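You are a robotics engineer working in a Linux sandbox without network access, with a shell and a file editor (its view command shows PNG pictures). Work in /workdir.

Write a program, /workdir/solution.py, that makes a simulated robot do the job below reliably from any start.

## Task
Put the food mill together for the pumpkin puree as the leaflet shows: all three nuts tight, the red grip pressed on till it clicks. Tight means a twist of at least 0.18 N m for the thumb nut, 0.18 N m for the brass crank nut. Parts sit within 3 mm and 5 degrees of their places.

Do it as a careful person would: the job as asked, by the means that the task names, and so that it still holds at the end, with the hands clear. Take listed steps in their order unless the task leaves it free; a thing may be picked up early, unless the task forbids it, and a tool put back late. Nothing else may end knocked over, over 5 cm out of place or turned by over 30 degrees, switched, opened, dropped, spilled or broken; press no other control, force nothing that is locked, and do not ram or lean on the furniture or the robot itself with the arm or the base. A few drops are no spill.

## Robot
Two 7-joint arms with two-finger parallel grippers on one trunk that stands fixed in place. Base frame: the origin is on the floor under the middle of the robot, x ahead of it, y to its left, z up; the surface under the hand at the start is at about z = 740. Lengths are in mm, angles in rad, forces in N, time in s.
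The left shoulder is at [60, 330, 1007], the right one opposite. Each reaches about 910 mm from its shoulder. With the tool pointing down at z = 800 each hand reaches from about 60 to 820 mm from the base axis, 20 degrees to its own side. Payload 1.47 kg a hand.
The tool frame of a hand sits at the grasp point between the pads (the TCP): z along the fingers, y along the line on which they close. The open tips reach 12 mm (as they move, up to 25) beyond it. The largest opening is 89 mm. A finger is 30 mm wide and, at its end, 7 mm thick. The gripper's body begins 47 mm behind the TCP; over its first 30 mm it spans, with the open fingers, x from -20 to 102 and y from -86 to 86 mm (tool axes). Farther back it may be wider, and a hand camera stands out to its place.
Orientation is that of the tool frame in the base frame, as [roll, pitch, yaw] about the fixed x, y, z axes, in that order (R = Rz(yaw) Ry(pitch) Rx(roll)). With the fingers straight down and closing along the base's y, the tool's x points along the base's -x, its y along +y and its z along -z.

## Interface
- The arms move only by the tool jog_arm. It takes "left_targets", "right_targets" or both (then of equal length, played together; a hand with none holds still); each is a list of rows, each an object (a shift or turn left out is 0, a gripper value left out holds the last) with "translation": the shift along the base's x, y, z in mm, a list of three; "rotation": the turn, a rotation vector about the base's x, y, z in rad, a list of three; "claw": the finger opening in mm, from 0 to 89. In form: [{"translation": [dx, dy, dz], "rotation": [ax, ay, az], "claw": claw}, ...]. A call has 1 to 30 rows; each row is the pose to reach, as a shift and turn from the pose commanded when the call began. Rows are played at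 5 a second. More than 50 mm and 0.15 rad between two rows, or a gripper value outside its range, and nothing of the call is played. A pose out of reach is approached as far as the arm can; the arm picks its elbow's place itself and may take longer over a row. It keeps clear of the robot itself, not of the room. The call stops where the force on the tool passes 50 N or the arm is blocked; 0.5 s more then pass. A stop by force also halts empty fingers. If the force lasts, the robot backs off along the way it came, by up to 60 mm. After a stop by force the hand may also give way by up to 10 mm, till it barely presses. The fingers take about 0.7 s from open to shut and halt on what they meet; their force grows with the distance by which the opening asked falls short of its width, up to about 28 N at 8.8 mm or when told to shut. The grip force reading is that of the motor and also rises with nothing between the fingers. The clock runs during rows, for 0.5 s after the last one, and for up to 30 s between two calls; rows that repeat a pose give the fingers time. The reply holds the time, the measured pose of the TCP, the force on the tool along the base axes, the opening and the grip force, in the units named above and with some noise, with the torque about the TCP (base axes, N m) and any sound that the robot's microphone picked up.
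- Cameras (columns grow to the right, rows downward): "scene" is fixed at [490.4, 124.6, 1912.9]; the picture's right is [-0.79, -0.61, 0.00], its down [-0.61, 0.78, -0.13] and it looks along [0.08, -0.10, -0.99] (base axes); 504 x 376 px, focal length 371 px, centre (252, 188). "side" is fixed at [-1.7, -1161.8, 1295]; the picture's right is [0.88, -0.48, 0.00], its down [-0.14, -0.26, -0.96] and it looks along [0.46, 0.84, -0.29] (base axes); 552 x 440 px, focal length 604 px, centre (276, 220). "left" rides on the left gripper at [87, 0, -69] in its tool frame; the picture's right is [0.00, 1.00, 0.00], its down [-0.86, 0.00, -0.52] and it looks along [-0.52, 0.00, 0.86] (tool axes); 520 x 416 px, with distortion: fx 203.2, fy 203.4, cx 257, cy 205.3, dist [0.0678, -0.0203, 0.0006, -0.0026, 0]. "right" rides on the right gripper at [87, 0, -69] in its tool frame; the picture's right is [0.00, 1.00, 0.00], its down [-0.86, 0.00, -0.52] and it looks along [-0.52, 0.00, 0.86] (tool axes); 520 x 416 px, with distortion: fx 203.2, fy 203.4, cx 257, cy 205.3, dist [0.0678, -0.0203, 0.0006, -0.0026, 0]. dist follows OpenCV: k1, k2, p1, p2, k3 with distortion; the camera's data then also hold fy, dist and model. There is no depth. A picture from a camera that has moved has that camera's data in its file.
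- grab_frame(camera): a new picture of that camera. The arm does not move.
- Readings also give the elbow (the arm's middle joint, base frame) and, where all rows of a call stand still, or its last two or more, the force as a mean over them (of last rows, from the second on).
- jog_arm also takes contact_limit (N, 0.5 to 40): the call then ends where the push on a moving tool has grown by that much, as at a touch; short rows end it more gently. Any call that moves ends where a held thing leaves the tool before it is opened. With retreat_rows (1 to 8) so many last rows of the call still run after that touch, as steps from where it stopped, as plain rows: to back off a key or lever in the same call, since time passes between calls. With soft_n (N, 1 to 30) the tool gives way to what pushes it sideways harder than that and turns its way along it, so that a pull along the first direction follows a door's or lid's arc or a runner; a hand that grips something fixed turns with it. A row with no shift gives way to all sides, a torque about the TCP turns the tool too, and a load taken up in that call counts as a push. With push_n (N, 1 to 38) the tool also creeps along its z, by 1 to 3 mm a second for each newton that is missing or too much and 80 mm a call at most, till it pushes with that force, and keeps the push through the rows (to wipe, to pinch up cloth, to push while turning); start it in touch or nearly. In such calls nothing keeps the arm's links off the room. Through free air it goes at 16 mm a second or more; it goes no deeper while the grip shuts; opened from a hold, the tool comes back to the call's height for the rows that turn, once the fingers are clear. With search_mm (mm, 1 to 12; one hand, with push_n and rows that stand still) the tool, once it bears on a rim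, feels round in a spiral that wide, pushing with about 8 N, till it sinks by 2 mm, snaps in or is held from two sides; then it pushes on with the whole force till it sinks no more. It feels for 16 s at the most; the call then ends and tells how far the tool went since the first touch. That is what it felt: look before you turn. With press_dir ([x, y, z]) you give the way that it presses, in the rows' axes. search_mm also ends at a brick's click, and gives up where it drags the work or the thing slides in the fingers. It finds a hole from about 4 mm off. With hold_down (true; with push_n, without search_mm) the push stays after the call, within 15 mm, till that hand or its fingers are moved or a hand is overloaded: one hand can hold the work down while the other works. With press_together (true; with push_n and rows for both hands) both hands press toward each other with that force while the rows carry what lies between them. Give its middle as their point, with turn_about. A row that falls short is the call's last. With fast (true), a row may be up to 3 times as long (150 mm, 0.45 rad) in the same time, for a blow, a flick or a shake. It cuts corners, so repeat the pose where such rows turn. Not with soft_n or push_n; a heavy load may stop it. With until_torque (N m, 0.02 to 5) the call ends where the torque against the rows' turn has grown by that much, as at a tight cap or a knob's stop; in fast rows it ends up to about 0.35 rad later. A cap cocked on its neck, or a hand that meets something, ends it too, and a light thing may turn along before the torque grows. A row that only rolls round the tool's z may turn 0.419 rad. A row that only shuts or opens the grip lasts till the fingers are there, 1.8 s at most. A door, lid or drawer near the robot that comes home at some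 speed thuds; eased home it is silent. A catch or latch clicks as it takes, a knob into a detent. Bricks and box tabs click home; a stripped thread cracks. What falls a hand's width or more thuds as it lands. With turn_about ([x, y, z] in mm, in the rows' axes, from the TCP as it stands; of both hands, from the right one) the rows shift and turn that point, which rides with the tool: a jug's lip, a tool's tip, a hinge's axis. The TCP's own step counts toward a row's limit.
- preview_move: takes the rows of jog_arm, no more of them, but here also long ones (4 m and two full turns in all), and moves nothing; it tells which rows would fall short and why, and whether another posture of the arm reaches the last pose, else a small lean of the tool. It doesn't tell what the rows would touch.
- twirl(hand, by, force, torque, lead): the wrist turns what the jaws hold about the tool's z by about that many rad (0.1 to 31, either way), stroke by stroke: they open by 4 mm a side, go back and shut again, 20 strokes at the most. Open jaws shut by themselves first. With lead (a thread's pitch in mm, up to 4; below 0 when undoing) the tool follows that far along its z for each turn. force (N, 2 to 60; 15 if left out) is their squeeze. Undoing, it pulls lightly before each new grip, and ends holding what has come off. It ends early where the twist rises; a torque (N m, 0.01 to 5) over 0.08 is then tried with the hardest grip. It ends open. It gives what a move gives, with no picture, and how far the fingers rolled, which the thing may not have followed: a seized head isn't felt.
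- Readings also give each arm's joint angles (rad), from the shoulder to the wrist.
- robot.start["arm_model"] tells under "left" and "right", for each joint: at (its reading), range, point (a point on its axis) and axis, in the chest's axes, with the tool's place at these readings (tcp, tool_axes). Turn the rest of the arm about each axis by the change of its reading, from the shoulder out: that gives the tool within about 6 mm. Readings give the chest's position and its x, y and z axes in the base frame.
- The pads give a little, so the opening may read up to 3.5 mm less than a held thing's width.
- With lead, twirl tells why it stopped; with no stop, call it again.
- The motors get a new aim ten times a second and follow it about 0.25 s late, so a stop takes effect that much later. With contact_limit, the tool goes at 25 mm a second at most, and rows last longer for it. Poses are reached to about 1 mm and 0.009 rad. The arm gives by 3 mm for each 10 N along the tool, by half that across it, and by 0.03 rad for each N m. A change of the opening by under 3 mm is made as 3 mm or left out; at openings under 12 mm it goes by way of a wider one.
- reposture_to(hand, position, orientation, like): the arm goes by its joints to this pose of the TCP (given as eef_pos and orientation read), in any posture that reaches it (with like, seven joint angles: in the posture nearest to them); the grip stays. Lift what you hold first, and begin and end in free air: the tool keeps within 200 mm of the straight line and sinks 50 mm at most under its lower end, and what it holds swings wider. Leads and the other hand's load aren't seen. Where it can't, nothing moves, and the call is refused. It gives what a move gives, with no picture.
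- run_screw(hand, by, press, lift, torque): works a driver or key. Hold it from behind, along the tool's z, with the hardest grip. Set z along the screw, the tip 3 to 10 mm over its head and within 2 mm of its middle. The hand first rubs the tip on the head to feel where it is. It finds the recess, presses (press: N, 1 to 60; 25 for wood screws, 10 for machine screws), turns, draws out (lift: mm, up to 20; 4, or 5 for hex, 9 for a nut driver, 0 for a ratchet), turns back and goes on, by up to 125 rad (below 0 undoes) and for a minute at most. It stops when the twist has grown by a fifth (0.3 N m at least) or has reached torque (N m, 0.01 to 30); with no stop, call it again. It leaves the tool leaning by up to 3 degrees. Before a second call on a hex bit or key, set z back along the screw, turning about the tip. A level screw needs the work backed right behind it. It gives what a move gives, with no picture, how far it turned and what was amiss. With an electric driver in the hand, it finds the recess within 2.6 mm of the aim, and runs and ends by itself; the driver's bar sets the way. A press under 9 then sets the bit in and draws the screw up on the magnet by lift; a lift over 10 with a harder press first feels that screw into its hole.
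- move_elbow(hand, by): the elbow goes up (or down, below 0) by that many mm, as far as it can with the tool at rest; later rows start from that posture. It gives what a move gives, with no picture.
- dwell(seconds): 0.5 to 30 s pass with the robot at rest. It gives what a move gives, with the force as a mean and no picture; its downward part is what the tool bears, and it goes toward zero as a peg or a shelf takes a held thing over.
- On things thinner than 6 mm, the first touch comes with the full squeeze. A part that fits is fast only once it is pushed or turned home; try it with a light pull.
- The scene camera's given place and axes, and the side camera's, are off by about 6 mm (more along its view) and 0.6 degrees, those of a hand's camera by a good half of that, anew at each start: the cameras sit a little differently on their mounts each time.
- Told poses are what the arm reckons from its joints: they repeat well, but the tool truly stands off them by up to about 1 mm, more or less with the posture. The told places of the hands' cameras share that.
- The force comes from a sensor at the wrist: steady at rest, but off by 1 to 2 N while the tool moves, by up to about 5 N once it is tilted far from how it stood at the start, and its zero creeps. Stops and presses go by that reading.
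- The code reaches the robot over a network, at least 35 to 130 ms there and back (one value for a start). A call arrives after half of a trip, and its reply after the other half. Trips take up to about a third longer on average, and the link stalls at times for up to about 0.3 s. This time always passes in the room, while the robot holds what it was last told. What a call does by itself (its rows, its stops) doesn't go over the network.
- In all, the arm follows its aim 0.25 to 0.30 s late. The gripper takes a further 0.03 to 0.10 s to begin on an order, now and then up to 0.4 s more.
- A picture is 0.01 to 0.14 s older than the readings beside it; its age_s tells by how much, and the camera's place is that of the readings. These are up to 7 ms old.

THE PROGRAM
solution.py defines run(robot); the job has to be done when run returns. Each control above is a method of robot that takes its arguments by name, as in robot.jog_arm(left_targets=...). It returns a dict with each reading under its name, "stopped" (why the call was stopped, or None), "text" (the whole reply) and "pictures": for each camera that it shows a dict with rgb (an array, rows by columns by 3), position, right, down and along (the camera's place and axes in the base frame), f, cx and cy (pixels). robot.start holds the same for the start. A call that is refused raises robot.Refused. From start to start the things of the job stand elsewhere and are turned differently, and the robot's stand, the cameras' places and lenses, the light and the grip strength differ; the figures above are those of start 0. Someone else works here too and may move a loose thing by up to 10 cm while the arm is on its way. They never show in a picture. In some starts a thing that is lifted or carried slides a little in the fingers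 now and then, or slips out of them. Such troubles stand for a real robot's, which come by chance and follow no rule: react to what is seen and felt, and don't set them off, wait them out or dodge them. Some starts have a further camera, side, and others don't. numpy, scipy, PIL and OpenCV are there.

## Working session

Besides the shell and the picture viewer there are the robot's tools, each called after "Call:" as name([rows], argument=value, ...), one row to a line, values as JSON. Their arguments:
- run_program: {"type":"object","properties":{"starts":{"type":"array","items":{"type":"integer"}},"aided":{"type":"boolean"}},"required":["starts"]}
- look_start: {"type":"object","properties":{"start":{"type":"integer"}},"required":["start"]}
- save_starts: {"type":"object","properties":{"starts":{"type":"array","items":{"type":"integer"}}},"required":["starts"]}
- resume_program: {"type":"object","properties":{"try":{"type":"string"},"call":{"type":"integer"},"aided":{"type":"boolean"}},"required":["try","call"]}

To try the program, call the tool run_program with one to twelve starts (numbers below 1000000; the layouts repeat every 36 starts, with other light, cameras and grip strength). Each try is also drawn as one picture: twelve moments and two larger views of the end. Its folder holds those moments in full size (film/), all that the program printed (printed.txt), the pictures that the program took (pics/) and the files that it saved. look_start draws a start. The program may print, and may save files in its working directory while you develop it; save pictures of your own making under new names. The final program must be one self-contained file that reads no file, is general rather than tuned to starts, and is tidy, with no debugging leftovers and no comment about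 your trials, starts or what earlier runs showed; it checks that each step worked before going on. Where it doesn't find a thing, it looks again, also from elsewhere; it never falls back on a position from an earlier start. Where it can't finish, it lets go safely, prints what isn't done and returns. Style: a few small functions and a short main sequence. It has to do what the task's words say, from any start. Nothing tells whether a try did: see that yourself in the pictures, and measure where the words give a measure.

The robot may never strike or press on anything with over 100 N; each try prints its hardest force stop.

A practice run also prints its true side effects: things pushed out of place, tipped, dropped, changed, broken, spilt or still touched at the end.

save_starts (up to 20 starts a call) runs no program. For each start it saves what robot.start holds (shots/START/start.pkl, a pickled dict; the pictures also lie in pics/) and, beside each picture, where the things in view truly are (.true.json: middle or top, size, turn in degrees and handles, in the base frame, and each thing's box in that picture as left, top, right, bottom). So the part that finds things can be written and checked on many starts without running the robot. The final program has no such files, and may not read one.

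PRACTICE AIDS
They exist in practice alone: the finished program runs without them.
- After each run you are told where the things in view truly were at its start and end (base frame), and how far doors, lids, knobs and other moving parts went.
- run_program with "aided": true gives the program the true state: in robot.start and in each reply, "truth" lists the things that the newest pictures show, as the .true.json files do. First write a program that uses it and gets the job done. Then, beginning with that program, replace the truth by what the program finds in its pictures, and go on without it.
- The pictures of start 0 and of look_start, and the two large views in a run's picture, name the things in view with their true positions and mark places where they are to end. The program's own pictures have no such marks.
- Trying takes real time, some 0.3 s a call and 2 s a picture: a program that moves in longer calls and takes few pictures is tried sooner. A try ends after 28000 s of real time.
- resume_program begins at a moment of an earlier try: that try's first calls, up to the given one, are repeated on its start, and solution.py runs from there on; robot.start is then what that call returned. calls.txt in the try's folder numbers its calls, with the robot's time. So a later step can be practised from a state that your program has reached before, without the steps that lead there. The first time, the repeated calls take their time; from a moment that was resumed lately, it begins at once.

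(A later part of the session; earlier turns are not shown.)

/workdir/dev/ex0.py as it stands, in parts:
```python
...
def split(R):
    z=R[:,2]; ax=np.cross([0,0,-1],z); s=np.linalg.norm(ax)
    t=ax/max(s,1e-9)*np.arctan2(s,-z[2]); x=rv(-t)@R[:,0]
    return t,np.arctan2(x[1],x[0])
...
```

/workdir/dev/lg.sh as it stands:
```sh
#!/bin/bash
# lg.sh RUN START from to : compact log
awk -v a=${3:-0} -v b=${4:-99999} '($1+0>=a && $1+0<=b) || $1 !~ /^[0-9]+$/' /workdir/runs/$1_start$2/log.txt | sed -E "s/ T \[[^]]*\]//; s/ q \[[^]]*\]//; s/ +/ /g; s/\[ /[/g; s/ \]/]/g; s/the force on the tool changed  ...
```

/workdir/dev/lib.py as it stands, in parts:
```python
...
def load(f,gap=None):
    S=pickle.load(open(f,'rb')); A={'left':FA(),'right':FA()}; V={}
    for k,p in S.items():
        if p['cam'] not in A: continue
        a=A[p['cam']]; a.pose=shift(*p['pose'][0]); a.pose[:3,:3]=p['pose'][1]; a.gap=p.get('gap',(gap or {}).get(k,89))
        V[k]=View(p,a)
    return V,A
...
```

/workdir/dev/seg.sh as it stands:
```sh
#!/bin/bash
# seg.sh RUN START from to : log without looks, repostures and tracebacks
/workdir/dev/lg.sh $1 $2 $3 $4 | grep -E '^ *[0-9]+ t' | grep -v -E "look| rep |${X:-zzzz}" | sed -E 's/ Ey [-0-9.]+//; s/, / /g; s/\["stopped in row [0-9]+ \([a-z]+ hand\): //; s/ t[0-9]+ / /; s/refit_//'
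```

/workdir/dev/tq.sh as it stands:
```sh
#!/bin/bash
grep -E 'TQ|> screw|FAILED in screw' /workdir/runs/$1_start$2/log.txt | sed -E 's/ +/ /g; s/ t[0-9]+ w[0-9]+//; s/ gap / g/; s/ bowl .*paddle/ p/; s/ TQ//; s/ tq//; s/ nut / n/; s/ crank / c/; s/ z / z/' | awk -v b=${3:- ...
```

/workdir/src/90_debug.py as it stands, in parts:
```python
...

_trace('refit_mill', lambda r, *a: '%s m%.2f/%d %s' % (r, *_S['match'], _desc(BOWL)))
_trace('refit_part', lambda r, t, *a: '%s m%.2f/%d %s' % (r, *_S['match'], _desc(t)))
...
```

```bash
cd /workdir; cat src/30_vision.py src/35_search.py
```

```text
# ---------------------------------------------------------------- pictures

class View:
    """A picture from a hand camera."""

    def __init__(self, picture, arm):
        self.lens, self.arm, self.tool = picture, arm, arm.pose
        self.told = shift(*picture['position'])
        self.told[:3, :3] = Rotation.from_matrix(np.c_[picture['right'], picture['down'], picture['along']]).as_matrix()
        self.image = cv2.GaussianBlur(picture['rgb'].astype(np.float32), (0, 0), 0.7)
        self.clear = np.zeros(self.image.shape[:2], np.uint8)
        self.clear[3:int(0.82 * len(self.clear)), 3:-3] = 1
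        for block in hand_shape(arm.gap)[:6]:
            corners = self.project(apply(self.tool, block.corners)).astype(np.int32)
            cv2.fillConvexPoly(self.clear, cv2.convexHull(corners), 0)
        self.clear = cv2.erode(self.clear, np.ones((5, 5)))
        self.paints = paints(self.image, self.clear)
        self.dots = cv2.GaussianBlur(np.dstack([20 * self.paints['dotted']] * 3), (0, 0), 1)

    @property
    def camera(self):
        return self.told @ self.arm.camera_error

    @property
    def eye(self):
        return self.camera[:3, 3]

    def project(self, points):
        x, y, z = np.moveaxis(apply(inv(self.camera), points), -1, 0)
        x, y = x / np.maximum(z, 1), y / np.maximum(z, 1)
        k1, k2, p1, p2 = self.lens.get('dist', (0, 0, 0, 0))[:4]
        r = np.minimum(x * x + y * y, 3)
        radial = 1 + k1 * r + k2 * r * r
        u = x * radial + 2 * p1 * x * y + p2 * (r + 2 * x * x)
        v = y * radial + 2 * p2 * x * y + p1 * (r + 2 * y * y)
        return np.stack([u * self.lens['f'] + self.lens['cx'],
                         v * self.lens.get('fy', self.lens['f']) + self.lens['cy']], -1)

    def blank(self, mask, thing):
        """Clears the pixels of mask that the thing covers."""
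        for piece in thing.shape:
            points = apply(thing.pose, piece.edges(apply(inv(thing.pose), self.eye))[:, :3])
            points = points[unit(points - self.eye) @ self.camera[:3, 2] > 0.4]
            if len(points):
                cv2.fillConvexPoly(mask, cv2.convexHull(self.project(points).round().astype(np.int32)), 0)

    def sees(self, points, others):
        """Which points lie in the picture, behind neither the fingers nor other things."""
        seen = sample(self.clear, self.project(points)[None], cv2.INTER_NEAREST)[0] > 0
        for thing in others:
            toward = thing.place - self.eye
            near = seen & (norm(np.cross(unit(points - self.eye), toward), axis=1) < thing.radius)
            if near.any():
                back = inv(thing.pose)
                seen[near] = ~thing.hides(apply(back, points[near]), apply(back, self.eye))
        return seen


def sample(image, pixels, method=cv2.INTER_LINEAR):
    return cv2.remap(image, pixels.astype(np.float32), None, method)


def ramp(value, low, high):
    return np.clip((value - low) / (high - low), 0, 1)


def dotted(image, clear):
    """Where small dark spots lie close together."""
    light = cv2.GaussianBlur(np.log(image.mean(2) + 15), (0, 0), 0.8)
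    xx, xy, yy = (cv2.Sobel(light, -1, *order) for order in ((2, 0), (1, 1), (0, 2)))
    spots = ramp((xx + yy) / 2 - hypot((xx - yy) / 2, xy), 0.07, 0.12) * clear
    return cv2.morphologyEx(spots, cv2.MORPH_CLOSE, cv2.getStructuringElement(cv2.MORPH_ELLIPSE, (19, 19)))


def paints(image, clear):
    """How black, white, red, brass and dotted each pixel looks, from 0 to 1."""
    white = np.median(image[clear > 0], axis=0)
    r, g, b = np.moveaxis(image * white.mean() / white + 4, -1, 0)
    light = np.maximum(r, g)
    ground = cv2.morphologyEx(cv2.medianBlur(light, 5), cv2.MORPH_CLOSE, np.ones((45, 45)))
    shade = cv2.morphologyEx(cv2.medianBlur(np.minimum(light, 255).astype(np.uint8), 15), cv2.MORPH_OPEN, np.ones((35, 35)))
    grey = ramp(r / b, 1.7, 1.3)
    return {'black': ramp(light / ground, 0.65, 0.45) * grey,
            'white': ramp(light / np.maximum(shade, 1.08 * white.mean()), 1.1, 1.3) * grey,
            'red': ramp(r / g, 1.7, 2.3),
            'brass': ramp(g / b, 1.9, 2.6),
            'dotted': dotted(image, clear)}


def edge_field(image, faint):
    """The edges as complex numbers: at twice the angle of their run, and of size a half where they are so faint."""
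    level = cv2.blur(image.mean(2), (5, 5)) + 15
    square = ((np.gradient(image, axis=0) + 1j * np.gradient(image, axis=1)) ** 2).sum(2) / level ** 2
    return -square / (abs(square) + faint ** 2)


def edge_offsets(view, thing, edges, reach):
    """For each model edge point: its pixel, its normal, and the offset and quality of the edge seen there."""
    pixels = view.project(edges[:, :3])
    along = unit(view.project(edges[:, :3] + 0.1 * edges[:, 3:]) - pixels)
    normal = along[:, ::-1] * (-1, 1)
    steps = np.arange(-reach - 1, reach + 1.1, 0.5)
    across = pixels[:, None] + normal[:, None] * steps[:, None]
    image = view.dots if thing.paint == 'dotted' else view.image
    left, mid, right = (sample(image, across + side * along[:, None], cv2.INTER_CUBIC) for side in (-1, 0, 1))
    profile = (left + mid + right) / 3
    level = profile.mean((1, 2))[:, None] + 15
    slope = norm(profile[:, 2:] - profile[:, :-2], axis=2) / level
    skew = norm(right - left, axis=2)[:, 1:-1] / 2 / level
    quality = np.clip((slope ** 2 - 2 * skew ** 2) / (slope ** 2 + 0.06 ** 2), 0, 1)[:, 1:-1]
    peaks = (slope[:, 1:-1] >= slope[:, :-2]) & (slope[:, 1:-1] > slope[:, 2:])
    merit = peaks * quality * slope[:, 1:-1] ** 0.3 * np.exp(-(steps[2:-2] / reach) ** 2)
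    rows, best = np.arange(len(edges)), merit.argmax(1)
    a, b, c = (slope[rows, best + k] for k in range(3))
    offset = steps[best + 2] + 0.25 * np.clip((a - c) / np.minimum(a - 2 * b + c, -1e-6), -1, 1)
    return pixels, normal, offset, (peaks * quality)[rows, best]


def shown_edges(thing, pose, view, others):
    edges = thing.outline(pose, view.eye)
    return edges[view.sees(apply(pose, edges[:, :3]), others)]


def match(thing, pose, views, others=()):
    """The share of the thing's edges, at this pose, that the views bear out; and how many points that rests on."""
    found = [np.zeros(0)]
    for view in views:
        edges = shown_edges(thing, pose, view, others)
        if len(edges):
            _, _, offset, quality = edge_offsets(view, thing, moved(pose, edges), 2)
            found.append(quality * np.exp(-(offset / 1.1) ** 2))
    found = np.concatenate(found)
    return found.sum() / (len(found) + 10), len(found)


def fit(thing, pose, views, others=(), slack=(20, 20, 20, 1, 1, 1), axes=np.eye(3),
        reaches=(5, 4, 3, 2, 2, 1.5), calibrate=None):
    """Moves a pose till the thing's edges lie on those in the views.

    slack is how far it may shift along and turn about the axes. The camera of the arm
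    named by calibrate is corrected along with it.
    """
    stiffness = np.diag(1 / np.r_[slack, [4, 4, 4, 0.01, 0.01, 0.01] if calibrate else []] ** 2)
    total = np.zeros(len(stiffness))
    for step, reach in enumerate(reaches):
        if step % 2 == 0:
            shown = [shown_edges(thing, pose, view, others) for view in views]
        middle = apply(pose, thing.middle)
        matrix, pull = stiffness.copy(), -stiffness @ total
        for view, edges in zip(views, shown):
            if len(edges) == 0:
                continue
            edges = moved(pose, edges)
            points = edges[:, :3]
            pixels, normal, offset, quality = edge_offsets(view, thing, edges, reach)
            weight = quality * np.maximum(1 - (offset / reach) ** 2, 0) ** 2
            slope = ((view.project(points + 0.01 * np.eye(3)[:, None]) - pixels) * normal).sum(2).T * 100
            columns = [slope @ axes, np.cross(points - middle, slope) @ axes]
            if calibrate:
                own = -view.camera[:3, :3] * (view.arm is calibrate)
                columns += [slope @ own, np.cross(points - view.eye, slope) @ own]
            jacobian = np.hstack(columns)
            matrix += jacobian.T @ (jacobian * weight[:, None])
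            pull += jacobian.T @ (weight * offset)
        change = np.linalg.solve(matrix, pull)
        total += change
        pose = shift(*axes @ change[:3]) @ about(middle, turn(*axes @ change[3:6])) @ pose
        if calibrate:
            calibrate.camera_error = calibrate.camera_error @ shift(*change[6:9]) @ turn(*change[9:])
    return pose




def best_fit(thing, starts, views, others, slack):
    """The best match that a fit from any of these poses comes to, and its pose."""
    poses = [fit(thing, start, views, others, slack) for start in starts]
    return max(((match(thing, pose, views, others)[0], pose) for pose in poses), key=lambda found: found[0])


def likeliest(thing, pose, views, others, changes, count):
    """Of the poses that these changes make of pose, so many whose edges run best along those in the views."""
    total = np.zeros(len(changes))
    for view in views:
        edges = moved(pose, shown_edges(thing, pose, view, others))
        if len(edges):
            edges = edges[::len(edges) // 150 + 1]
            run = unit(view.project(edges[:, :3] + 0.1 * edges[:, 3:]) - view.project(edges[:, :3])) @ (1j, 1)
            field = edge_field(view.image, 0.04) * view.clear
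            field = cv2.GaussianBlur(np.dstack([field.real, field.imag]).astype(np.float32), (0, 0), 1)
            total += (sample(field, view.project(apply(changes, edges[:, :3]))) @ (1, -1j) @ run ** 2).real
    return changes[total.argsort()[::-1][:count]] @ pose
# ---------------------------------------------------------------- finding things

CELL, LAYER = 3.0, 6.0
TABLE_AREA = (230, -540), (980, 640)
LEAFLET_AREA = (680, -800), (960, 300)


class Sweep:
    """The views laid onto level planes, where they agree on the edges that lie at that height."""

    def __init__(self, views, area, others=()):
        self.views, self.layers = views, {}
        self.x, self.y = np.meshgrid(*(np.arange(low, high, CELL) for low, high in zip(*area)), indexing='ij')
        self.clear = [view.clear.copy() for view in views]
        for (view, clear), thing in product(zip(views, self.clear), others):
            view.blank(clear, thing)

    def layer(self, index):
        """Maps of the edges in each of eight directions (in percent), and of the paints, so many layers over the table."""
        if index not in self.layers:
            points = np.dstack([self.x, self.y, 0 * self.x + TABLE + index * LAYER])
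            edges, paint, total = 0, {}, 0.15
            for view, clear in zip(self.views, self.clear):
                pixels = view.project(points).astype(np.float32)
                weight = sample(clear, pixels, cv2.INTER_NEAREST) * (300 / norm(points - view.eye, axis=2)) ** 3
                edges = edges + weight * edge_field(sample(view.image, pixels), 0.12)
                paint = {k: paint.get(k, 0) + weight * sample(v, pixels) for k, v in view.paints.items()}
                total = total + weight
            edges = [np.pad((100 * edges / total * np.exp(-1j * a)).real.round().astype(np.int8), 80) for a in around(8)]
            self.layers[index] = edges, {k: np.float32(v / total) for k, v in paint.items()}
        return self.layers[index]

    def response(self, thing, pose):
        """How well the thing, at this pose about the origin, fits when moved over each cell."""
        edges = moved(pose, thing.outline(pose, (TABLE + 350) * UP))
        edges = edges[(abs(edges[:, 5]) < 0.9) & (edges[:, 2] < TABLE + 135)]
        edges = edges[::len(edges) // 100 + 1]
        rows, columns = self.x.shape
        total = np.zeros_like(self.x, np.int16)
        for x, y, z, dx, dy, _ in edges:
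            i, j = 80 + round(x / CELL), 80 + round(y / CELL)
            maps = self.layer(round((z - TABLE) / LAYER))[0]
            total += maps[round(arctan2(dy, dx) * 8 / pi) % 8][i:i + rows, j:j + columns]
        total = total / np.float32(100 * len(edges))
        if thing.paint:
            paint = self.layer(round((np.percentile(edges[:, 2], 70) - TABLE) / LAYER))[1][thing.paint]
            if thing.paint == 'dotted':
                return cv2.blur(paint, (33, 33))
            total = (total + 0.3) * np.minimum(2 * cv2.blur(paint, (5, 5)), 1)
        return total

    def clutter(self, points, floor):
        """For each set of points, how strongly the edges of things that rise over the floor show under it."""
        first = int((floor - TABLE) / LAYER + 1.4)
        strength = np.max([self.layer(first + k)[0] for k in range(3)], (0, 1)) / 100
        cells = (points[..., :2] - (self.x[0, 0], self.y[0, 0])) / CELL + 80.5
        i, j = np.moveaxis(np.clip(cells, 0, np.array(strength.shape) - 1).astype(int), -1, 0)
        return np.sqrt((strength[i, j] ** 4).mean(-1))

    def guesses(self, thing, tip, count, others, wrong):
        """The likeliest poses of the thing at this tip, at different places that other things leave free."""
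        rises = (0, 7, 14) if thing in PARTS else (0,)
        poses = [shift(z=rise) @ rest(thing, attitude) for attitude in attitudes(thing, [tip]) for rise in rises]
        best, which = np.zeros_like(self.x), np.zeros(self.x.shape, int)
        for index, pose in enumerate(poses):
            response = self.response(thing, pose)
            which[response > best] = index
            best = np.maximum(best, response)
        for x, y, _ in wrong:
            best[hypot(self.x - x, self.y - y) < 25] = 0
        while count and best.max() > 0.05:
            cell = np.unravel_index(best.argmax(), best.shape)
            best[hypot(self.x - self.x[cell], self.y - self.y[cell]) < 15] = 0
            pose = shift(self.x[cell], self.y[cell]) @ poses[which[cell]]
            if not taken(thing, pose, others):
                count -= 1
                yield pose


def taken(thing, pose, others):
    """Whether the thing at this pose would be where one of the others is."""
    middle = apply(pose, thing.middle)
    return any(norm(middle - other.place) < 300 if thing in LEAFLETS and other in LEAFLETS
               else any(piece.contains(apply(inv(other.pose), [middle]), 8)[0] for piece in other.shape)
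               for other in others)


def on_table(thing, pose):
    """The pose, raised as far as it takes to keep the thing out of the table."""
    return shift(z=max(TABLE - apply(pose, thing.points)[:, 2].min(), 0)) @ pose


def rest(thing, attitude):
    """The thing in this attitude on the table, with its middle over the origin."""
    return on_table(thing, attitude @ shift(*-np.array(thing.middle)))


def attitudes(thing, tips):
    for tip, yaw in product(radians(tips), thing.yaws):
        for toward in around(int(max(1, np.sqrt(abs(sin(tip))) * (6 + thing.radius / 4 + 4 * abs(sin(tip)))))):
            yield turn(z=toward) @ turn(y=tip) @ turn(z=yaw - toward)


def best_views(thing, pose, views, others, count=4):
    """The views that show most of the thing, from nearest."""
    points = apply(pose, thing.points[::len(thing.points) // 40 + 1])
    worth = [view.sees(points, others).mean() ** 2 / norm(view.eye - points.mean(0)) for view in views]
    return [views[i] for i in np.argsort(worth)[::-1][:count] if worth[i] > 0.3 * max(worth)]


def paint_contrast(thing, pose, view):
    """How much more of the thing's paint shows within its outline than just round it."""
    area = np.zeros_like(view.clear)
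    cv2.fillConvexPoly(area, cv2.convexHull(view.project(apply(pose, thing.points)).round().astype(np.int32)), 1)
    ring = cv2.dilate(area, np.ones((11, 11))) - cv2.dilate(area, np.ones((5, 5)))
    within, outside = (cv2.mean(view.paints[thing.paint], mask * view.clear)[0] for mask in (area, ring))
    return within - 1.6 * outside


def score(thing, pose, views, others):
    """From 0 to 1, how sure the views make it that the thing lies at this pose."""
    lowest = apply(pose, thing.points)[:, 2].min() - TABLE
    if not views or not -9 < lowest < 25 or taken(thing, pose, others):
        return 0
    share = match(thing, pose, views, others)[0]
    if thing.paint:
        contrast = np.mean([paint_contrast(thing, pose, view) for view in views])
        share *= np.clip(contrast / {'white': 0.12, 'brass': 0.25}.get(thing.paint, 0.5), 0, 1)
    if thing is CRANK:      # the bright top of its pin tells one end from the other
        top = apply(pose, [(PIN, 0, 25)])
        share *= 1 - 0.3 * np.mean([sample(view.paints['black'], view.project(top)[None]) for view in views])
    return share


def lookalikes(thing, pose):
    """Other poses at the same place that are easily taken for this one."""
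    if thing is CRANK:
        return [pose @ about(thing.middle, turn(z=yaw) @ turn(y=dip)) for yaw, dip in product((0, pi), (-0.25, 0, 0.25))]
    if thing is PADDLE:
        return [pose @ shift(z=CLIMB * yaw) @ turn(z=yaw) for yaw in radians((-60, -40, -20, 20, 40, 60))]
    return [shift(*apply(pose, thing.middle)) @ attitude @ shift(*-np.array(thing.middle))
            for attitude in attitudes(thing, thing.tips) if thing.radius < 30]


def find(thing, sweep, others, count=6, slack=(20, 20, 6, 0.4, 0.4, 0.4), wrong=()):
    """The best score that any pose of the thing gets in the sweep's views, and that pose."""
    def refine(pose):
        views = best_views(thing, pose, sweep.views, others)
        pose = fit(thing, pose, views, others, slack)
        return score(thing, pose, views, others), pose

    guesses = [pose for tip in thing.tips for pose in sweep.guesses(thing, tip, count, others, wrong)]
    best = max(map(refine, guesses), key=lambda found: found[0], default=(0, None))
    if best[0] > 0.1:
        best = max([best, *map(refine, lookalikes(thing, best[1]))], key=lambda found: found[0])
    return best
```

```bash
cd /workdir; export OMP_NUM_THREADS=1; grep -h "= pick m.*sieve" runs/02[3-7]_*/log.txt | awk '{print $6}' | tr '\n' ' '; echo; for p in paddle sleeve "cross bar" "crank " "thumb" brass "red grip"; do echo -n "$p: "; grep -h "= pick m.*$p" runs/02[3-7]_*/log.txt | awk '{print $6}' | sort | tr '\n' ' '; echo; done; python3 dev/v2.py 027:56:47:DISC:400 027:57:48:DISC:400 027:56:42:DISC:200
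```

```text
m0.55 m0.56 m0.56 m0.57 m0.51 m0.57 m0.41 m0.53 m0.56 m0.53 m0.57 m0.57 m0.52 m0.59 m0.52 m0.54 m0.46 m0.56 m0.56 m0.53 m0.21 m0.53 m0.40 
paddle: m0.40 m0.40 m0.42 m0.44 m0.48 m0.50 m0.51 m0.52 m0.54 m0.54 m0.56 m0.57 m0.57 m0.58 m0.58 m0.59 m0.59 m0.61 m0.61 m0.61 m0.62 m0.62 m0.63 m0.63 m0.65 m0.66 m0.66 m0.67 
sleeve: m0.21 m0.23 m0.30 m0.55 m0.58 m0.59 m0.60 m0.62 m0.62 m0.62 m0.63 m0.63 m0.65 m0.65 m0.65 m0.67 m0.68 m0.69 m0.73 m0.73 m0.75 m0.79 
cross bar: m0.57 m0.64 m0.66 m0.69 m0.70 m0.70 m0.70 m0.70 m0.73 m0.74 m0.74 m0.75 m0.75 m0.76 m0.76 m0.77 m0.77 m0.78 m0.78 m0.78 m0.78 m0.79 
crank : m0.55 m0.60 m0.60 m0.61 m0.61 m0.61 m0.61 m0.61 m0.61 m0.63 m0.64 m0.64 m0.64 m0.64 m0.64 m0.64 m0.65 m0.65 m0.67 m0.69 m0.71 
thumb: m0.54 m0.55 m0.57 m0.58 m0.60 m0.62 m0.62 m0.62 m0.63 m0.63 m0.63 m0.64 m0.64 m0.64 m0.64 m0.65 m0.65 m0.65 m0.65 m0.67 m0.67 m0.67 m0.67 m0.67 m0.67 m0.67 m0.67 m0.67 m0.68 m0.68 m0.68 m0.69 m0.69 m0.70 m0.70 m0.71 m0.71 m0.71 m0.73 m0.74 m0.74 m0.75 m0.76 
brass: m0.35 m0.38 m0.44 m0.50 m0.59 m0.59 m0.59 m0.60 m0.60 m0.61 m0.62 m0.62 m0.62 m0.62 m0.62 m0.63 m0.65 m0.65 m0.66 m0.67 m0.67 
red grip: m0.38 m0.46 m0.50 m0.57 m0.58 m0.59 m0.62 m0.63 m0.67 m0.68 m0.69 m0.70 m0.70 m0.71 m0.71 m0.72 
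```

View /workdir/v/a.png

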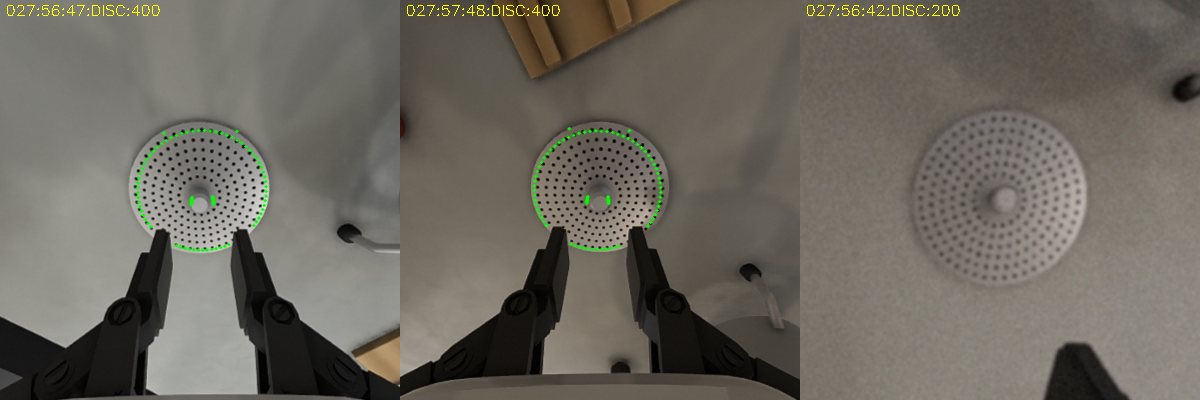

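```bash
cd /workdir; for d in runs/02[4-7]_*; do echo -n "${d#runs/}: "; grep "= calibrate" $d/log.txt | sed -E 's/.*calibrate (True|False) //; s/ bowl.*ERR//; s/\(y.*//; s/ +/ /g' | tr '\n' '|'; echo; done
```

```text
024_start37: [-2.3 1. 7. ] [-0.3 0.1 0.1] [-1.8 -1. 0. ] |[-2.8 0.3 3.3] [0.2 0. 0.1] [-0.7 0.2 0. ] |
024_start40: [ 2.4 -0.6 -4.6] [-0.1 -0.3 -0.2] [-2.2 1.1 0. ] |[-1.6 1.1 8.1] [-0.1 -0.2 -0.1] [-1.2 -0.5 0. ] |
024_start43: [-1.8 -0.2 7.2] [-0. 0.1 0.1] [-1.1 1.2 0. ] |[0.1 0.8 4.5] [-0.4 -0.1 -0. ] [-2. 0.9 0. ] |
024_start45: [ 3.4 -3.5 -3. ] [ 0. -0.1 -0.2] [-1.6 -0.7 0. ] |[-1. 0.2 2.5] [-0.1 0.1 0.1] [-0.5 0.8 0. ] |
024_start46: [0.2 0.3 2. ] [-0.3 0.1 0.1] [-1.8 0.6 0. ] |[1.2 2.5 1.3] [-0.7 -0.2 -0.2] [-0.4 -0.6 0. ] |
024_start52: [ 0.6 -5.2 -0.6] [-0.1 0. -0. ] [-0.9 0.7 -0. ] |[ 0.7 -1.4 2.5] [ 0.1 -0.1 -0.1] [-1.5 -0.2 -0. ] |
024_start63: [ 1.7 -1.5 5.8] [-0.2 -0.1 -0.2] [-1.6 0.6 0. ] |[0.2 1.4 2.7] [-0.2 0.1 0. ] [-0.4 0. 0. ] |
024_start70: [ 1. -2. -2.2] [-0.6 0. 0. ] [-0.8 0.3 -0. ] |[-1. 0.2 -1.9] [-0. -0.1 0. ] [-0.9 0.9 -0. ] |
025_start37: [-2.3 1.4 7.3] [-0.3 0.1 0.1] [-2. -0.8 0. ] |[-2.3 0.1 3.2] [ 0.2 -0.1 0.2] [-0.7 -0.2 0. ] |
025_start40: [ 2.4 -0.3 -4.8] [-0.1 -0.3 -0.3] [-2.1 1.3 0. ] |[-1.5 1.1 8.1] [-0.2 -0.3 0. ] [-1.2 -0.5 0. ] |
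025_start41: [-0. 0.9 2.5] [ 0.5 -0.2 -0.1] [-0.9 0.8 -0. ] |[ 0.6 -1.2 -2.5] [ 0.1 0. -0. ] [-1.7 0.5 -0. ] |
025_start43: [-1.8 -0.4 7. ] [-0.1 0.1 0.1] [-1.1 1.3 0. ] |[-0.4 0.8 4.4] [-0.3 -0. 0.1] [-1.8 0.9 0. ] |
025_start44: [-0.1 1. -0.5] [-0.5 0.5 0.3] [-0.9 0.7 -0. ] |[ 1. -1.1 -3.2] [-0.1 0.4 0.1] [-1.8 0.8 -0. ] |
025_start45: [ 3.8 -3.2 -2.8] [ 0.1 -0.2 -0.3] [-1.5 -0.6 0. ] |[-1.1 0.3 2.7] [-0. 0.1 0.1] [-0.4 0.7 0. ] |
025_start46: [0. 0.4 1.8] [-0.3 0.2 -0. ] [-2. 0.7 0. ] |[0.8 2.6 1.5] [-0.6 -0.2 -0.2] [-0.5 -0.5 0. ] |
025_start52: [ 0.4 -5.2 -0.7] [-0.1 -0. 0. ] [-0.8 0.9 -0. ] |[ 0.9 -1.7 2.6] [-0. -0.2 -0.2] [-1.6 -0. -0. ] |
026_start112: [-0.5 0.9 -2.2] [-0.1 0.3 0.2] [-0.1 -1.8 -0. ] |[-0.2 4.8 -3.9] [-0.1 -0.1 -0.1] [-1.1 -0.1 -0. ] |
026_start118: [-1.1 -3.4 -7.5] [-0.4 0.3 0.3] [-2.1 -0.2 -0. ] |[ 0.9 -0.5 -1.9] [-0.4 -0.1 -0.1] [-0.6 0.1 -0. ] |
026_start40: [ 2.7 -0.4 -4.7] [-0.1 -0.3 -0.3] [-2.2 1.3 0. ] |[-1.5 0.9 8. ] [-0.2 -0.3 -0.1] [-1.3 -0.5 0. ] |
026_start46: [0.4 0.9 2. ] [-0.2 0.1 -0. ] [-1.9 0.8 0. ] |[1.1 2.4 1.5] [-0.7 -0.2 -0.2] [-0.4 -0.7 0. ] |
026_start66: [-1.4 -4.4 -5.2] [-0.4 0.4 0.3] [-1.5 0.3 0. ] |[-0.5 0.3 4.2] [-0.4 0.1 0.1] [0.2 0.4 0. ] |
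026_start68: [ 1.2 -1.6 -4.2] [-0.3 0.6 0.3] [-1.2 0.7 0. ] |[0.1 2.7 0.8] [-0.1 -0.1 -0.1] [-0.2 -1.3 0. ] |
026_start76: [ 0.2 -3. -1.7] [-0.2 0.3 -0. ] [-0.7 0.6 -0. ] |[-2.6 -2.1 -2.8] [-0.2 0.2 0.1] [-1. -1.1 -0. ] |
026_start82: [ 1.2 -3.1 -0.6] [-0.9 -0. 0.1] [-1. 0.7 0. ] |[-2.7 -1.6 5.1] [ 0.2 -0. 0.1] [-1.2 0.1 0. ] |
027_start39: [-2.7 2. 5.3] [-0.4 0. 0.1] [-1.2 0.2 -0. ] |[-2. 3.9 -4.2] [-0.4 -0.1 -0.1] [-0.5 0.1 -0. ] |
027_start40: [ 2.6 0. -4.8] [-0. -0.4 -0.3] [-2.1 1.3 0. ] |[-1.1 1.1 8.1] [-0.2 -0.3 -0.1] [-1.2 -0.6 0. ] |
027_start41: [-0. 0.5 2.5] [ 0.4 -0.2 -0.1] [-0.8 0.7 -0. ] |[ 0.5 -1.5 -2.6] [ 0.1 0. -0. ] [-1.6 0.6 -0. ] |
027_start56: [-0.5 -3.5 3.8] [-0.5 0.3 0.1] [-1.3 0.2 0. ] |[-2.2 0.7 -3.7] [-0.4 0.2 0.3] [-0.3 -2.6 0. ] |
027_start57: [ 1.7 -0.1 1.2] [0.2 0.4 0.2] [0.1 0.6 0. ] |[-1.4 5.6 -9.4] [-0.2 -0. -0.1] [-2.1 0.7 0. ] |
027_start60: [-0.4 2.9 -6.3] [ 0.2 -0. 0.1] [-0.2 -1.6 0. ] |[-0.9 1.5 5.2] [-0.3 0.4 0.3] [-1.2 0.6 0. ] |
027_start61: 
027_start65: [-1.2 0.1 -6. ] [-0.2 0.1 0.2] [-0.7 -0.8 -0. ] |[-0.1 3.8 -2.2] [-0.2 0.1 0.1] [-0.7 -1.8 -0. ] |
```

```bash
cd /workdir; W=210 dev/seg.sh 027 57 552 568 | cut -c1-230; grep -A30 "^ 568" runs/027_start57/log.txt | grep -E "line [0-9]+, in" | head -20; grep -E "^ 56[5-8] " runs/027_start57/log.txt | cut -c1-400
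```

```text
 552 . l 6 [603.5 -116.6 904.] [-179.7 -8.7 -15.9] F [-5.8 6.4 12.2] g 24.1 
 553 . l 4 [600.1 -114. 904.] [-179.4 -8.4 -16.5] F [0.5 0.3 0.5] g 36.4 
 554 . l 7 [600.8 -115.9 903.1] [-179.9 -7.5 21.9] F [0.4 0.5 0.5] g 36.4 
 555 . l 2 [600.7 -119.9 904.5] [179.5 -7.6 21.7] F [3.6 -6.1 0.5] g 24.1 
 556 . l 6 [602. -116.5 903.9] [-179.7 -8.7 -15.7] F [-7.0 8.2 12.1] g 24.1 
 557 . l 4 [598. -113.5 903.5] [-179.8 -8.1 -15.8] F [0.6 0.4 0.3] g 36.4 
 558 . l 7 [598. -116. 903.8] [179.9 -8. 21.4] F [0.4 -1.2 0.3] g 36.4 
 559 . l 2 [597.8 -120.2 905.3] [179.4 -8.2 21.4] F [3.5 -7.4 0.3] g 24.4 
 560 . l 6 [599.7 -115.7 904.1] [-179.3 -8.7 -15.6] F [-7.2 6.7 13.4] g 24.1 
 561 TQ 5.25 tq 0.07 gap 24.1 z 888.6 nut 52 bowl -92 [624.0 -93.0] paddle -98 crank -92
 562 . l 4 [595.9 -113.3 903.2] [-179.3 -7.7 -15.8] F [0.5 0.4 0.4] g 36.4 
 563 . l 7 [594.9 -116.8 904.6] [179.9 -8. 21.4] F [0.8 -3.8 0.2] g 37.2 
 564 . l 2 [594.2 -121. 905.6] [179.1 -8.2 21.5] F [2.3 -9.0 0.3] g 24.4 
 565 . l 6 [597.2 -114.7 904.4] [-179.1 -8.7 -15.7] F [-8.1 7.5 12.7] g 24.4 
 566 TQ 5.89 tq 0.14 gap 24.4 z 888.9 nut 8 bowl -92 [625.0 -93.0] paddle -99 crank -93
 567 . l 4 [592. -110.4 903.] [-179.1 -8.3 -16.1] F [0.7 0.3 0.4] g 36.4 
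 568 . l 7 [590. -117.2 905.] [179.6 -7.8 21.4] F [0.0 -6.8 0.6] g 37.5 
 568 FAILED in screw the left hand fell short (out of reach)
 568 Traceback (most recent call last):
 568 END
  File "solution.py", line 1737, in g
  File "solution.py", line 1503, in screw
  File "solution.py", line 1813, in strokes
  File "solution.py", line 1478, in strokes
  File "solution.py", line 821, in follow
  File "solution.py", line 826, in confirm
  File "solution.py", line 1854, in run
  File "solution.py", line 1646, in run
  File "solution.py", line 1737, in g
  File "solution.py", line 1625, in assemble
 565 t913 w1921     . l 6  [ 597.2 -114.7  904.4] [-179.1   -8.7  -15.7] F [-8.1, 7.5, 12.7] T [-0.05, 0.18, 0.09] g 24.4 q [ 0.7  0.8  0.1  1.1 -0.1  1.1  0.5] Ey 177.0 
 566 t913 w1922     TQ 5.89 tq 0.14 gap 24.4 z 888.9 nut 8 bowl -92 [625.0, -93.0] paddle -99 crank -93
 567 t915 w1925     . l 4  [ 592.  -110.4  903. ] [-179.1   -8.3  -16.1] F [0.7, 0.3, 0.4] T [-0.04, 0.09, 0.0] g 36.4 q [ 0.7  0.7  0.1  1.2 -0.1  1.1  0.5] Ey 180.8 
 568 t917 w1929     . l 7  [ 590.  -117.2  905. ] [179.6  -7.8  21.4] F [0.0, -6.8, 0.6] T [-0.19, 0.1, -0.17] g 37.5 q [ 0.8  0.8 -0.1  1.  -0.1  1.2  1.1] Ey 157.9 
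 568 t917 w1929     FAILED in screw the left hand fell short (out of reach)
 568 t917 w1929  Traceback (most recent call last):
 568 t917 w1929  END
```

```bash
cd /workdir; grep -E "= (refit_mill|assemble)" runs/027_start40/log.txt | sed -E 's/ +/ /g; s/ t[0-9]+ w[0-9]+//; s/refit_mill//; s/ERR.*\(/(/' | cut -c1-80 | awk '/DONE/{print; next} {k=$NF $(NF-1); if(k!=p) print; p=k}'
```

```text
 51 =  True m0.58/379 bowl [625.7 14.4 806. ] y-90.2 t0.0 (y-90 t0)
 58 = assemble DONE sieve disc
 82 = assemble DONE paddle
 105 = assemble DONE sleeve
 132 = assemble DONE cross bar
 157 =  True m0.59/318 bowl [624.3 16. 806. ] y-89.2 t0.0 (y-89 t0)
 252 =  True m0.58/262 bowl [624. 10.9 806. ] y-92.6 t0.0 (y-93 t0)
 252 = assemble DONE first thumb nut
 368 =  True m0.57/314 bowl [623.2 10.9 806. ] y-92.5 t0.0 (y-92 t0)
 368 = assemble DONE second thumb nut
 399 = assemble DONE crank
 459 =  False m0.12/124 bowl [623.2 11. 806. ] y-92.8 t0.0 (y-116 t0)
 665 =  True m0.52/341 bowl [641.7 41.9 806. ] y-119.1 t0.0 (y-119 t0)
 753 =  True m0.50/341 bowl [636.4 44.3 806. ] y-120.2 t0.0 (y-120 t0)
 757 = assemble DONE brass nut
 832 = assemble DONE red grip
```

```bash
cd /workdir; W=210 X="load match" dev/seg.sh 027 57 505 552 | cut -c1-150; grep -h "> screw" runs/02[4-7]*/log.txt | awk '{print $6,$8,$10}' | tr '\n' ';'
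```

```text
 505 . r 10 {cl: 4} [616.3 -120.8 910.4] [-179.7 3.8 26.4] F [0.2 1.0 0.4] g 25.5 TOUCH
 506 . r 1 [615.9 -120.9 920.3] [-179.7 3.8 26.4] F [0.0 1.0 -0.4] g 25.5 
 506 = gauge brass nut [615.1 -121.4 901.4] y-18.7 t0.2 ERR [6.1 -5.4 -15.6] (y17 t1)
 507 = load from [0.8 0.2 26.4] moved [1. -0.1 0.] [0. 0. -0.] brass nut [616. -120.9 901.3] y-18.7 t0.2 ERR [2. 1.1 -0.7] (y17 t4)
 507 = mill True m0.61/329 bowl [624.1 -92.8 806.] y-92.0 t0.0 ERR [0.1 0.2 -0.] (y-92 t0)
 507 = part True m0.62/162 paddle [628.7 -118.3 828.7] y-93.8 t0.5 ERR [2.7 0.7 -1.3] (y-93 t0)
 508 . r 2 [612.8 -116.8 916.9] [-179.7 3.8 26.4] F [0.3 0.9 -0.1] g 25.5 
 509 . r 11 {cl: 4} [613.5 -116.9 904.9] [179.8 3.6 26.3] F [0.2 0.9 0.5] g 25.2 TOUCH
 509 = lower True above -0.6
 510 . r 4 [613.5 -116.8 904.9] [179.8 3.6 26.3] F [0.2 1.0 0.1] g 43.1 
 510 = insert 
 511 . r 5 [612.6 -117. 950.5] [179.8 3.6 26.3] F [0.2 1.1 0.2] g 43.1 
 512 = mill True m0.59/350 bowl [624.1 -92.7 806.] y-92.1 t0.0 ERR [0.1 0.3 -0.] (y-92 t0)
 512 = part True m0.63/60 brass nut [611.9 -118.4 883.5] y-93.9 t0.1 ERR [-0.1 0.6 -3.5] (y15 t1)
 512 = sits True brass nut
 512 > fasten_crank 
 512 > set_crank 
 514 . r 2 [542.4 -37.4 960.1] [179.9 -25.8 0.] F [0.0 1.1 0.0] g 88.8 
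 517 = mill True m0.62/893 bowl [624.6 -92.7 806.] y-92.2 t0.0 ERR [0.6 0.3 -0.] (y-92 t0)
 517 = part True m0.64/220 crank [611. -151.4 873.] y-92.6 t5.0 ERR [1. 0.6 -2.] (y-93 t3)
 517 = set_crank SET
 521 . r 2 [589.2 -248.6 913.3] [-177.2 -68.9 69.9] F [-0.2 1.1 0.3] g 29.7 
 522 = mill True m0.61/395 bowl [624.9 -92.2 806.] y-92.3 t0.0 ERR [0.9 0.8 -0.] (y-92 t0)
 522 = part True m0.72/108 crank [611.4 -149.3 872.8] y-92.7 t5.4 ERR [1.4 2.7 -2.2] (y-93 t3)
 523 . r 18 {cl: 4} [605.7 -198. 893.1] [-176. -69.2 68.5] F [-0.3 0.8 0.6] g 29.7 
 524 . r 2 [606. -198.2 893.9] [-176.3 -69.2 68.7] F [0.3 1.2 3.1] g 8.1 
 524 > screw left arc 6 pitch 8
 526 . l 2 [611.7 -115.6 939.6] [-180. -8. -1.1] F [0.4 0.4 0.5] g 42.0 
 527 = mill True m0.60/373 bowl [622.3 -92.2 806.] y-92.3 t0.0 ERR [-1.7 0.8 -0.] (y-92 t0)
 527 = part True m0.62/59 brass nut [609.5 -117.3 883.6] y-94.1 t0.1 ERR [-1.5 0.7 -3.4] (y16 t1)
 528 . l 12 {cl: 4} [606.8 -117.9 903.2] [-179.9 -8. -1.1] F [0.5 0.4 0.4] g 42.0 
 529 . l 5 [607. -118.6 902.9] [179.6 -8.1 22.1] F [0.4 0.5 0.5] g 42.0 
 530 . l 2 [607.2 -118.8 903.3] [179.5 -8.1 22.1] F [0.6 -0.4 0.6] g 25.5 
 531 . l 6 [608.3 -117.6 902.5] [-179.9 -8.6 -16.2] F [-1.9 3.0 10.6] g 25.5 
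 532 TQ 0.67 tq 0.02 gap 25.5 z 887.0 nut -23 bowl -92 [624.0 -93.0] paddle -95 crank -92
 533 . l 4 [606.4 -116.1 903.4] [-179.6 -7.9 -16.3] F [0.5 0.4 0.5] g 37.5 
 534 . l 7 [605.6 -118.1 903.2] [179.8 -7.9 22.] F [0.4 0.4 0.5] g 37.5 
 535 . l 2 [605.9 -118.3 903.8] [179.6 -8. 22.] F [1.4 -1.3 1.1] g 26.0 
 536 . l 6 [607.6 -117.6 903.1] [-179.9 -8.6 -16.1] F [-2.8 2.2 10.7] g 26.0 
 537 . l 4 [604.8 -116.3 903.7] [-179.6 -8. -16.7] F [0.2 0.5 0.4] g 37.5 
 538 . l 7 [605. -117.4 902.8] [180. -7.8 21.9] F [0.4 0.4 0.5] g 37.5 
 539 . l 2 [605.5 -118.7 903.4] [179.7 -8. 21.8] F [2.4 -1.7 0.4] g 25.5 
 540 . l 6 [607.6 -118. 900.7] [-179.9 -8.5 -15.5] F [-1.6 2.9 9.4] g 24.1 
 541 . l 4 [605.5 -116.1 902.8] [-179.5 -7.9 -16.2] F [0.4 0.3 0.6] g 36.1 
 542 . l 7 [604.9 -117.6 903.8] [179.4 -8. 22.] F [0.5 0.3 0.4] g 36.1 
 543 . l 2 [604.8 -118.7 904.4] [179.2 -8. 21.9] F [1.3 -2.1 0.5] g 24.1 
 544 . l 6 [606.1 -117.5 903.9] [-179.7 -8.7 -15.8] F [-3.0 3.0 11.1] g 24.1 
 545 . l 4 [604.6 -116.2 903.9] [-179.4 -8.3 -15.9] F [0.5 0.6 0.3] g 36.4 
 546 . l 7 [604.2 -117.5 903.4] [179.7 -7.7 21.4] F [0.5 0.6 0.5] g 36.4 
 547 . l 2 [603.7 -119.2 904.5] [179.5 -7.7 21.8] F [1.7 -2.2 0.3] g 24.1 
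 548 . l 6 [605.4 -117. 904.1] [-179.9 -8.7 -16.2] F [-3.6 4.4 11.9] g 24.1 
 549 . l 4 [602.5 -115.8 902.9] [-179.6 -8.3 -16.3] F [0.4 0.3 0.3] g 36.4 
 550 . l 7 [602.3 -117.6 903.9] [179.8 -7.6 21.9] F [0.4 0.4 0.4] g 36.4 
 551 . l 2 [602.2 -119.9 904.6] [179.5 -7.6 21.8] F [1.7 -3.0 0.5] g 24.1 
 552 . l 6 [603.5 -116.6 904.] [-179.7 -8.7 -15.9] F [-5.8 6.4 12.2] g 24.1 
right 37 0;left 37 0;right 37 0;left 19 24;left 18 24;left 19 24;right 37 0;left 37 0;left 37 0;right 37 0;left 37 0;right 37 0;left 12 16;left 13 16;left 9 8;right 37 0;left 37 0;right 37 0;left 25 0;right 37 0;left 37 0;right 37 0;left 24 0;right 37 0;left 37 0;right 37 0;left 18 24;right 37 0;left 37 0;left 19 24;left 19 24;right 37 0;left 37 0;right 37 0;left 37 0;left 24 0;left 24 0;left 24 0;left 24 0;right 37 0;left 37 0;left 18 24;left 18 24;right 37 0;left 37 0;left 14 0;left 14 0;left 23 0;left 23 0;left 13 0;left 13 0;right 37 0;left 37 0;left 24 0;left 24 0;left 24 0;left 23 0;left 23 0;right 37 0;left 37 0;left 13 8;left 13 8;right 37 0;left 37 0;left 18 24;left 18 24;left 18 24;left 18 24;left 37 0;left 37 0;left 15 0;left 15 0;right 37 0;left 37 0;left 26 0;left 26 0;right 37 0;left 37 0;left 24 0;left 24 0;right 37 0;left 37 0;left 6 8;right 37 0;left 37 0;left 24 0;left 24 0;right 37 0;left 37 0;left 15 8;left 15 8;
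```

```bash
cd /workdir; W=210 X="load match" dev/seg.sh 027 40 425 462 | cut -c1-190
```

```text
 425 . r 3 [581.3 -170.6 781.7] [156.4 -28.3 110.2] F [0.4 0.5 -0.5] g 26.1 
 426 . r 5 [581.6 -170.6 928.2] [156.5 -28.2 110.1] F [0.8 0.1 -0.6] g 26.1 
 429 . r 4 [453.2 16.3 803.5] [179.7 -30.2 45.] F [0.7 0.3 -0.6] g 26.1 
 430 = load from [-23.5 -1. 16.5] moved [2.6 1. 0.1] [-0. -0.8 0.3] brass nut [451.8 14.6 778.5] y-45.6 t90.9 ERR [-0.2 1.6 1.5] (y134 t90)
 431 . r 15 {cl: 4} [451.4 16. 779.6] [179.8 -30.7 45.4] F [0.4 0.1 0.3] g 26.1 TOUCH
 432 . r 4 [451.3 15.9 780.3] [179.8 -30.7 45.4] F [0.5 0.2 0.0] g 43.6 
 433 . r 5 [451. 14.9 825.1] [179.8 -30.7 45.4] F [0.6 0.1 -0.2] g 43.6 
 433 > locate brass nut
 434 . r 3 [450.9 15.7 872.5] [179.8 -30.6 45.4] F [0.7 0.2 -0.1] g 43.6 
 437 . l 2 [400.4 95.8 943.] [179.7 -22.2 0.] F [0.3 0.6 0.3] g 88.8 
 440 = find 0.40 brass nut [446.2 15.3 749.6] y-15.6 t88.5 ERR [-0.8 -0.7 -2.4] (y135 t90)
 442 . l 3 [405.1 -27.1 819.5] [-179.6 -25.8 -0.5] F [0.0 0.3 0.4] g 88.8 
 444 . l 2 [405.5 -27.3 864.8] [-179.7 -25.8 -0.5] F [-0.1 0.4 0.1] g 88.8 
 446 . l 2 [399.8 45.3 819.4] [-179.8 -12.8 0.1] F [0.1 0.5 0.3] g 88.8 
 447 = find 0.39 brass nut [446.4 14.9 750.8] y14.6 t87.7 ERR [-0.6 -1.1 -1.2] (y135 t90)
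 447 = settle brass nut [446.4 14.8 752.6] y16.2 t90.0 ERR [-0.6 -1.2 0.6] (y135 t90)
 447 = plan_carry 2.79 left lean 14>88 yaw 45>-32 goal [612.6 -11.7 879.]
 447 > pick brass nut
 448 . l 2 [400. 45.7 863.7] [-179.8 -12.9 0.] F [-0.1 0.3 0.5] g 88.8 
 450 . l 2 [443.3 35.9 824.3] [166.1 2. 44.4] F [-0.4 0.7 0.3] g 43.2 
 452 . l 17 {cl: 4} [450.8 25.6 771.5] [166.3 0. 43.2] F [-0.5 0.5 0.5] g 43.2 
 453 . l 2 [450.8 25.6 771.6] [166.3 0. 43.2] F [-0.3 0.1 0.5] g 25.7 
 453 = pick m0.65 gap 25.7 brass nut [446.6 14.8 752.7] y15.2 t88.3 ERR [-0.4 -1.2 0.7] (y135 t90)
 453 > insert 
 454 . l 4 [449.9 25.5 866.8] [166.4 0. 43.2] F [-0.3 0.7 -0.3] g 25.7 
 458 . l 2 [596.7 -0.8 927.] [-177. -88.3 -35.4] F [-1.8 -0.6 -1.4] g 24.1 
 459 = load from [-18. 0.3 19.8] moved [-1.6 -0.9 -3.5] [0. -5.4 -0.4] brass nut [610.9 -9.1 914.4] y-47.3 t5.3 ERR [-0.1 -0.1 -2.6] (y80 t1)
 459 = mill False m0.12/124 bowl [623.2 11. 806.] y-92.8 t0.0 ERR [-26.8 -29. -0.] (y-116 t0)
 459 FAILED in insert the bowl is not where it was
 459 FAILED in carry the bowl is not where it was
 459 > set_down 
 460 . l 2 [596.8 -0.4 937.8] [-176.3 -87.8 -35.9] F [-2.1 -0.7 -1.2] g 24.1 
 461 . l 2 [588.8 -0.4 938.4] [145.5 -83.7 2.1] F [-1.9 -0.6 -1.7] g 24.1 
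 462 . l 2 [582. 2.4 937.2] [141.7 -77.5 7.1] F [-1.7 -0.3 -1.4] g 24.1 
```

```bash
cd /workdir; export OMP_NUM_THREADS=1; cat > dev/tr.py <<'E'
import pickle,sys
run,s,a,b=sys.argv[1:5]; names=sys.argv[5].split(',')
f=open(f'/workdir/runs/{run}_start{s}/views.pkl','rb'); last=None
while True:
    try: r=pickle.load(f)
    except EOFError: break
    if int(a)<=r['n']<=int(b):
        t=[(k.split()[-1],x['centre'],x['yaw'],x['tilt']) for k in r['truth'] if any(n in k for n in names) for x in r['truth'][k]]
        if t!=last: print(r['n'],r['side'],t)
        last=t
E
python3 dev/tr.py 027 40 390 470 bowl; grep -E "^ 45[4-8] " runs/027_start40/log.txt | cut -c1-330
```

```text
392 left [('bowl', [624.0, 12.0, 806.0], -92.0, 0)]
459 left [('bowl', [650.0, 40.0, 806.0], -116.0, 0)]
 454 t697 w1490     . l 4  [449.9  25.5 866.8] [166.4   0.   43.2] F [-0.3, 0.7, -0.3] T [-0.09, -0.02, -0.03] g 25.7 q [ 0.7  0.1 -0.   2.3  0.1  0.5  1.3] Ey 282.0 
 455 t698 w1493     . l rep  [481.5  19.4 910.3] [153.1 -12.   30.2] F [-0.8, 0.3, -0.4] T [-0.04, -0.1, -0.01] g 25.7 q [ 0.7  0.  -0.   2.4  0.   0.2  1.1] Ey 296.9 
 456 t700 w1496     . l rep  [519.5  12.7 916.4] [142.9 -34.3  18.9] F [-1.3, -0.2, -0.7] T [0.01, -0.13, 0.07] g 25.7 q [ 0.7  0.1 -0.1  2.5 -0.  -0.4  0.7] Ey 274.0 
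 457 t702 w1504     . l rep  [596.1  -1.4 936.7] [-177.   -88.3  -35.4] F [-1.9, -0.6, -1.5] T [-0.08, -0.11, 0.18] g 24.1 q [ 1.5  1.4 -1.2  2.2  0.1 -1.3  1.2] Ey 43.0 
 458 t703 w1506     . l 2  [596.7  -0.8 927. ] [-177.   -88.3  -35.4] F [-1.8, -0.6, -1.4] T [-0.07, -0.09, 0.17] g 24.1 q [ 1.5  1.4 -1.2  2.2  0.2 -1.3  1.2] Ey 43.0 
```

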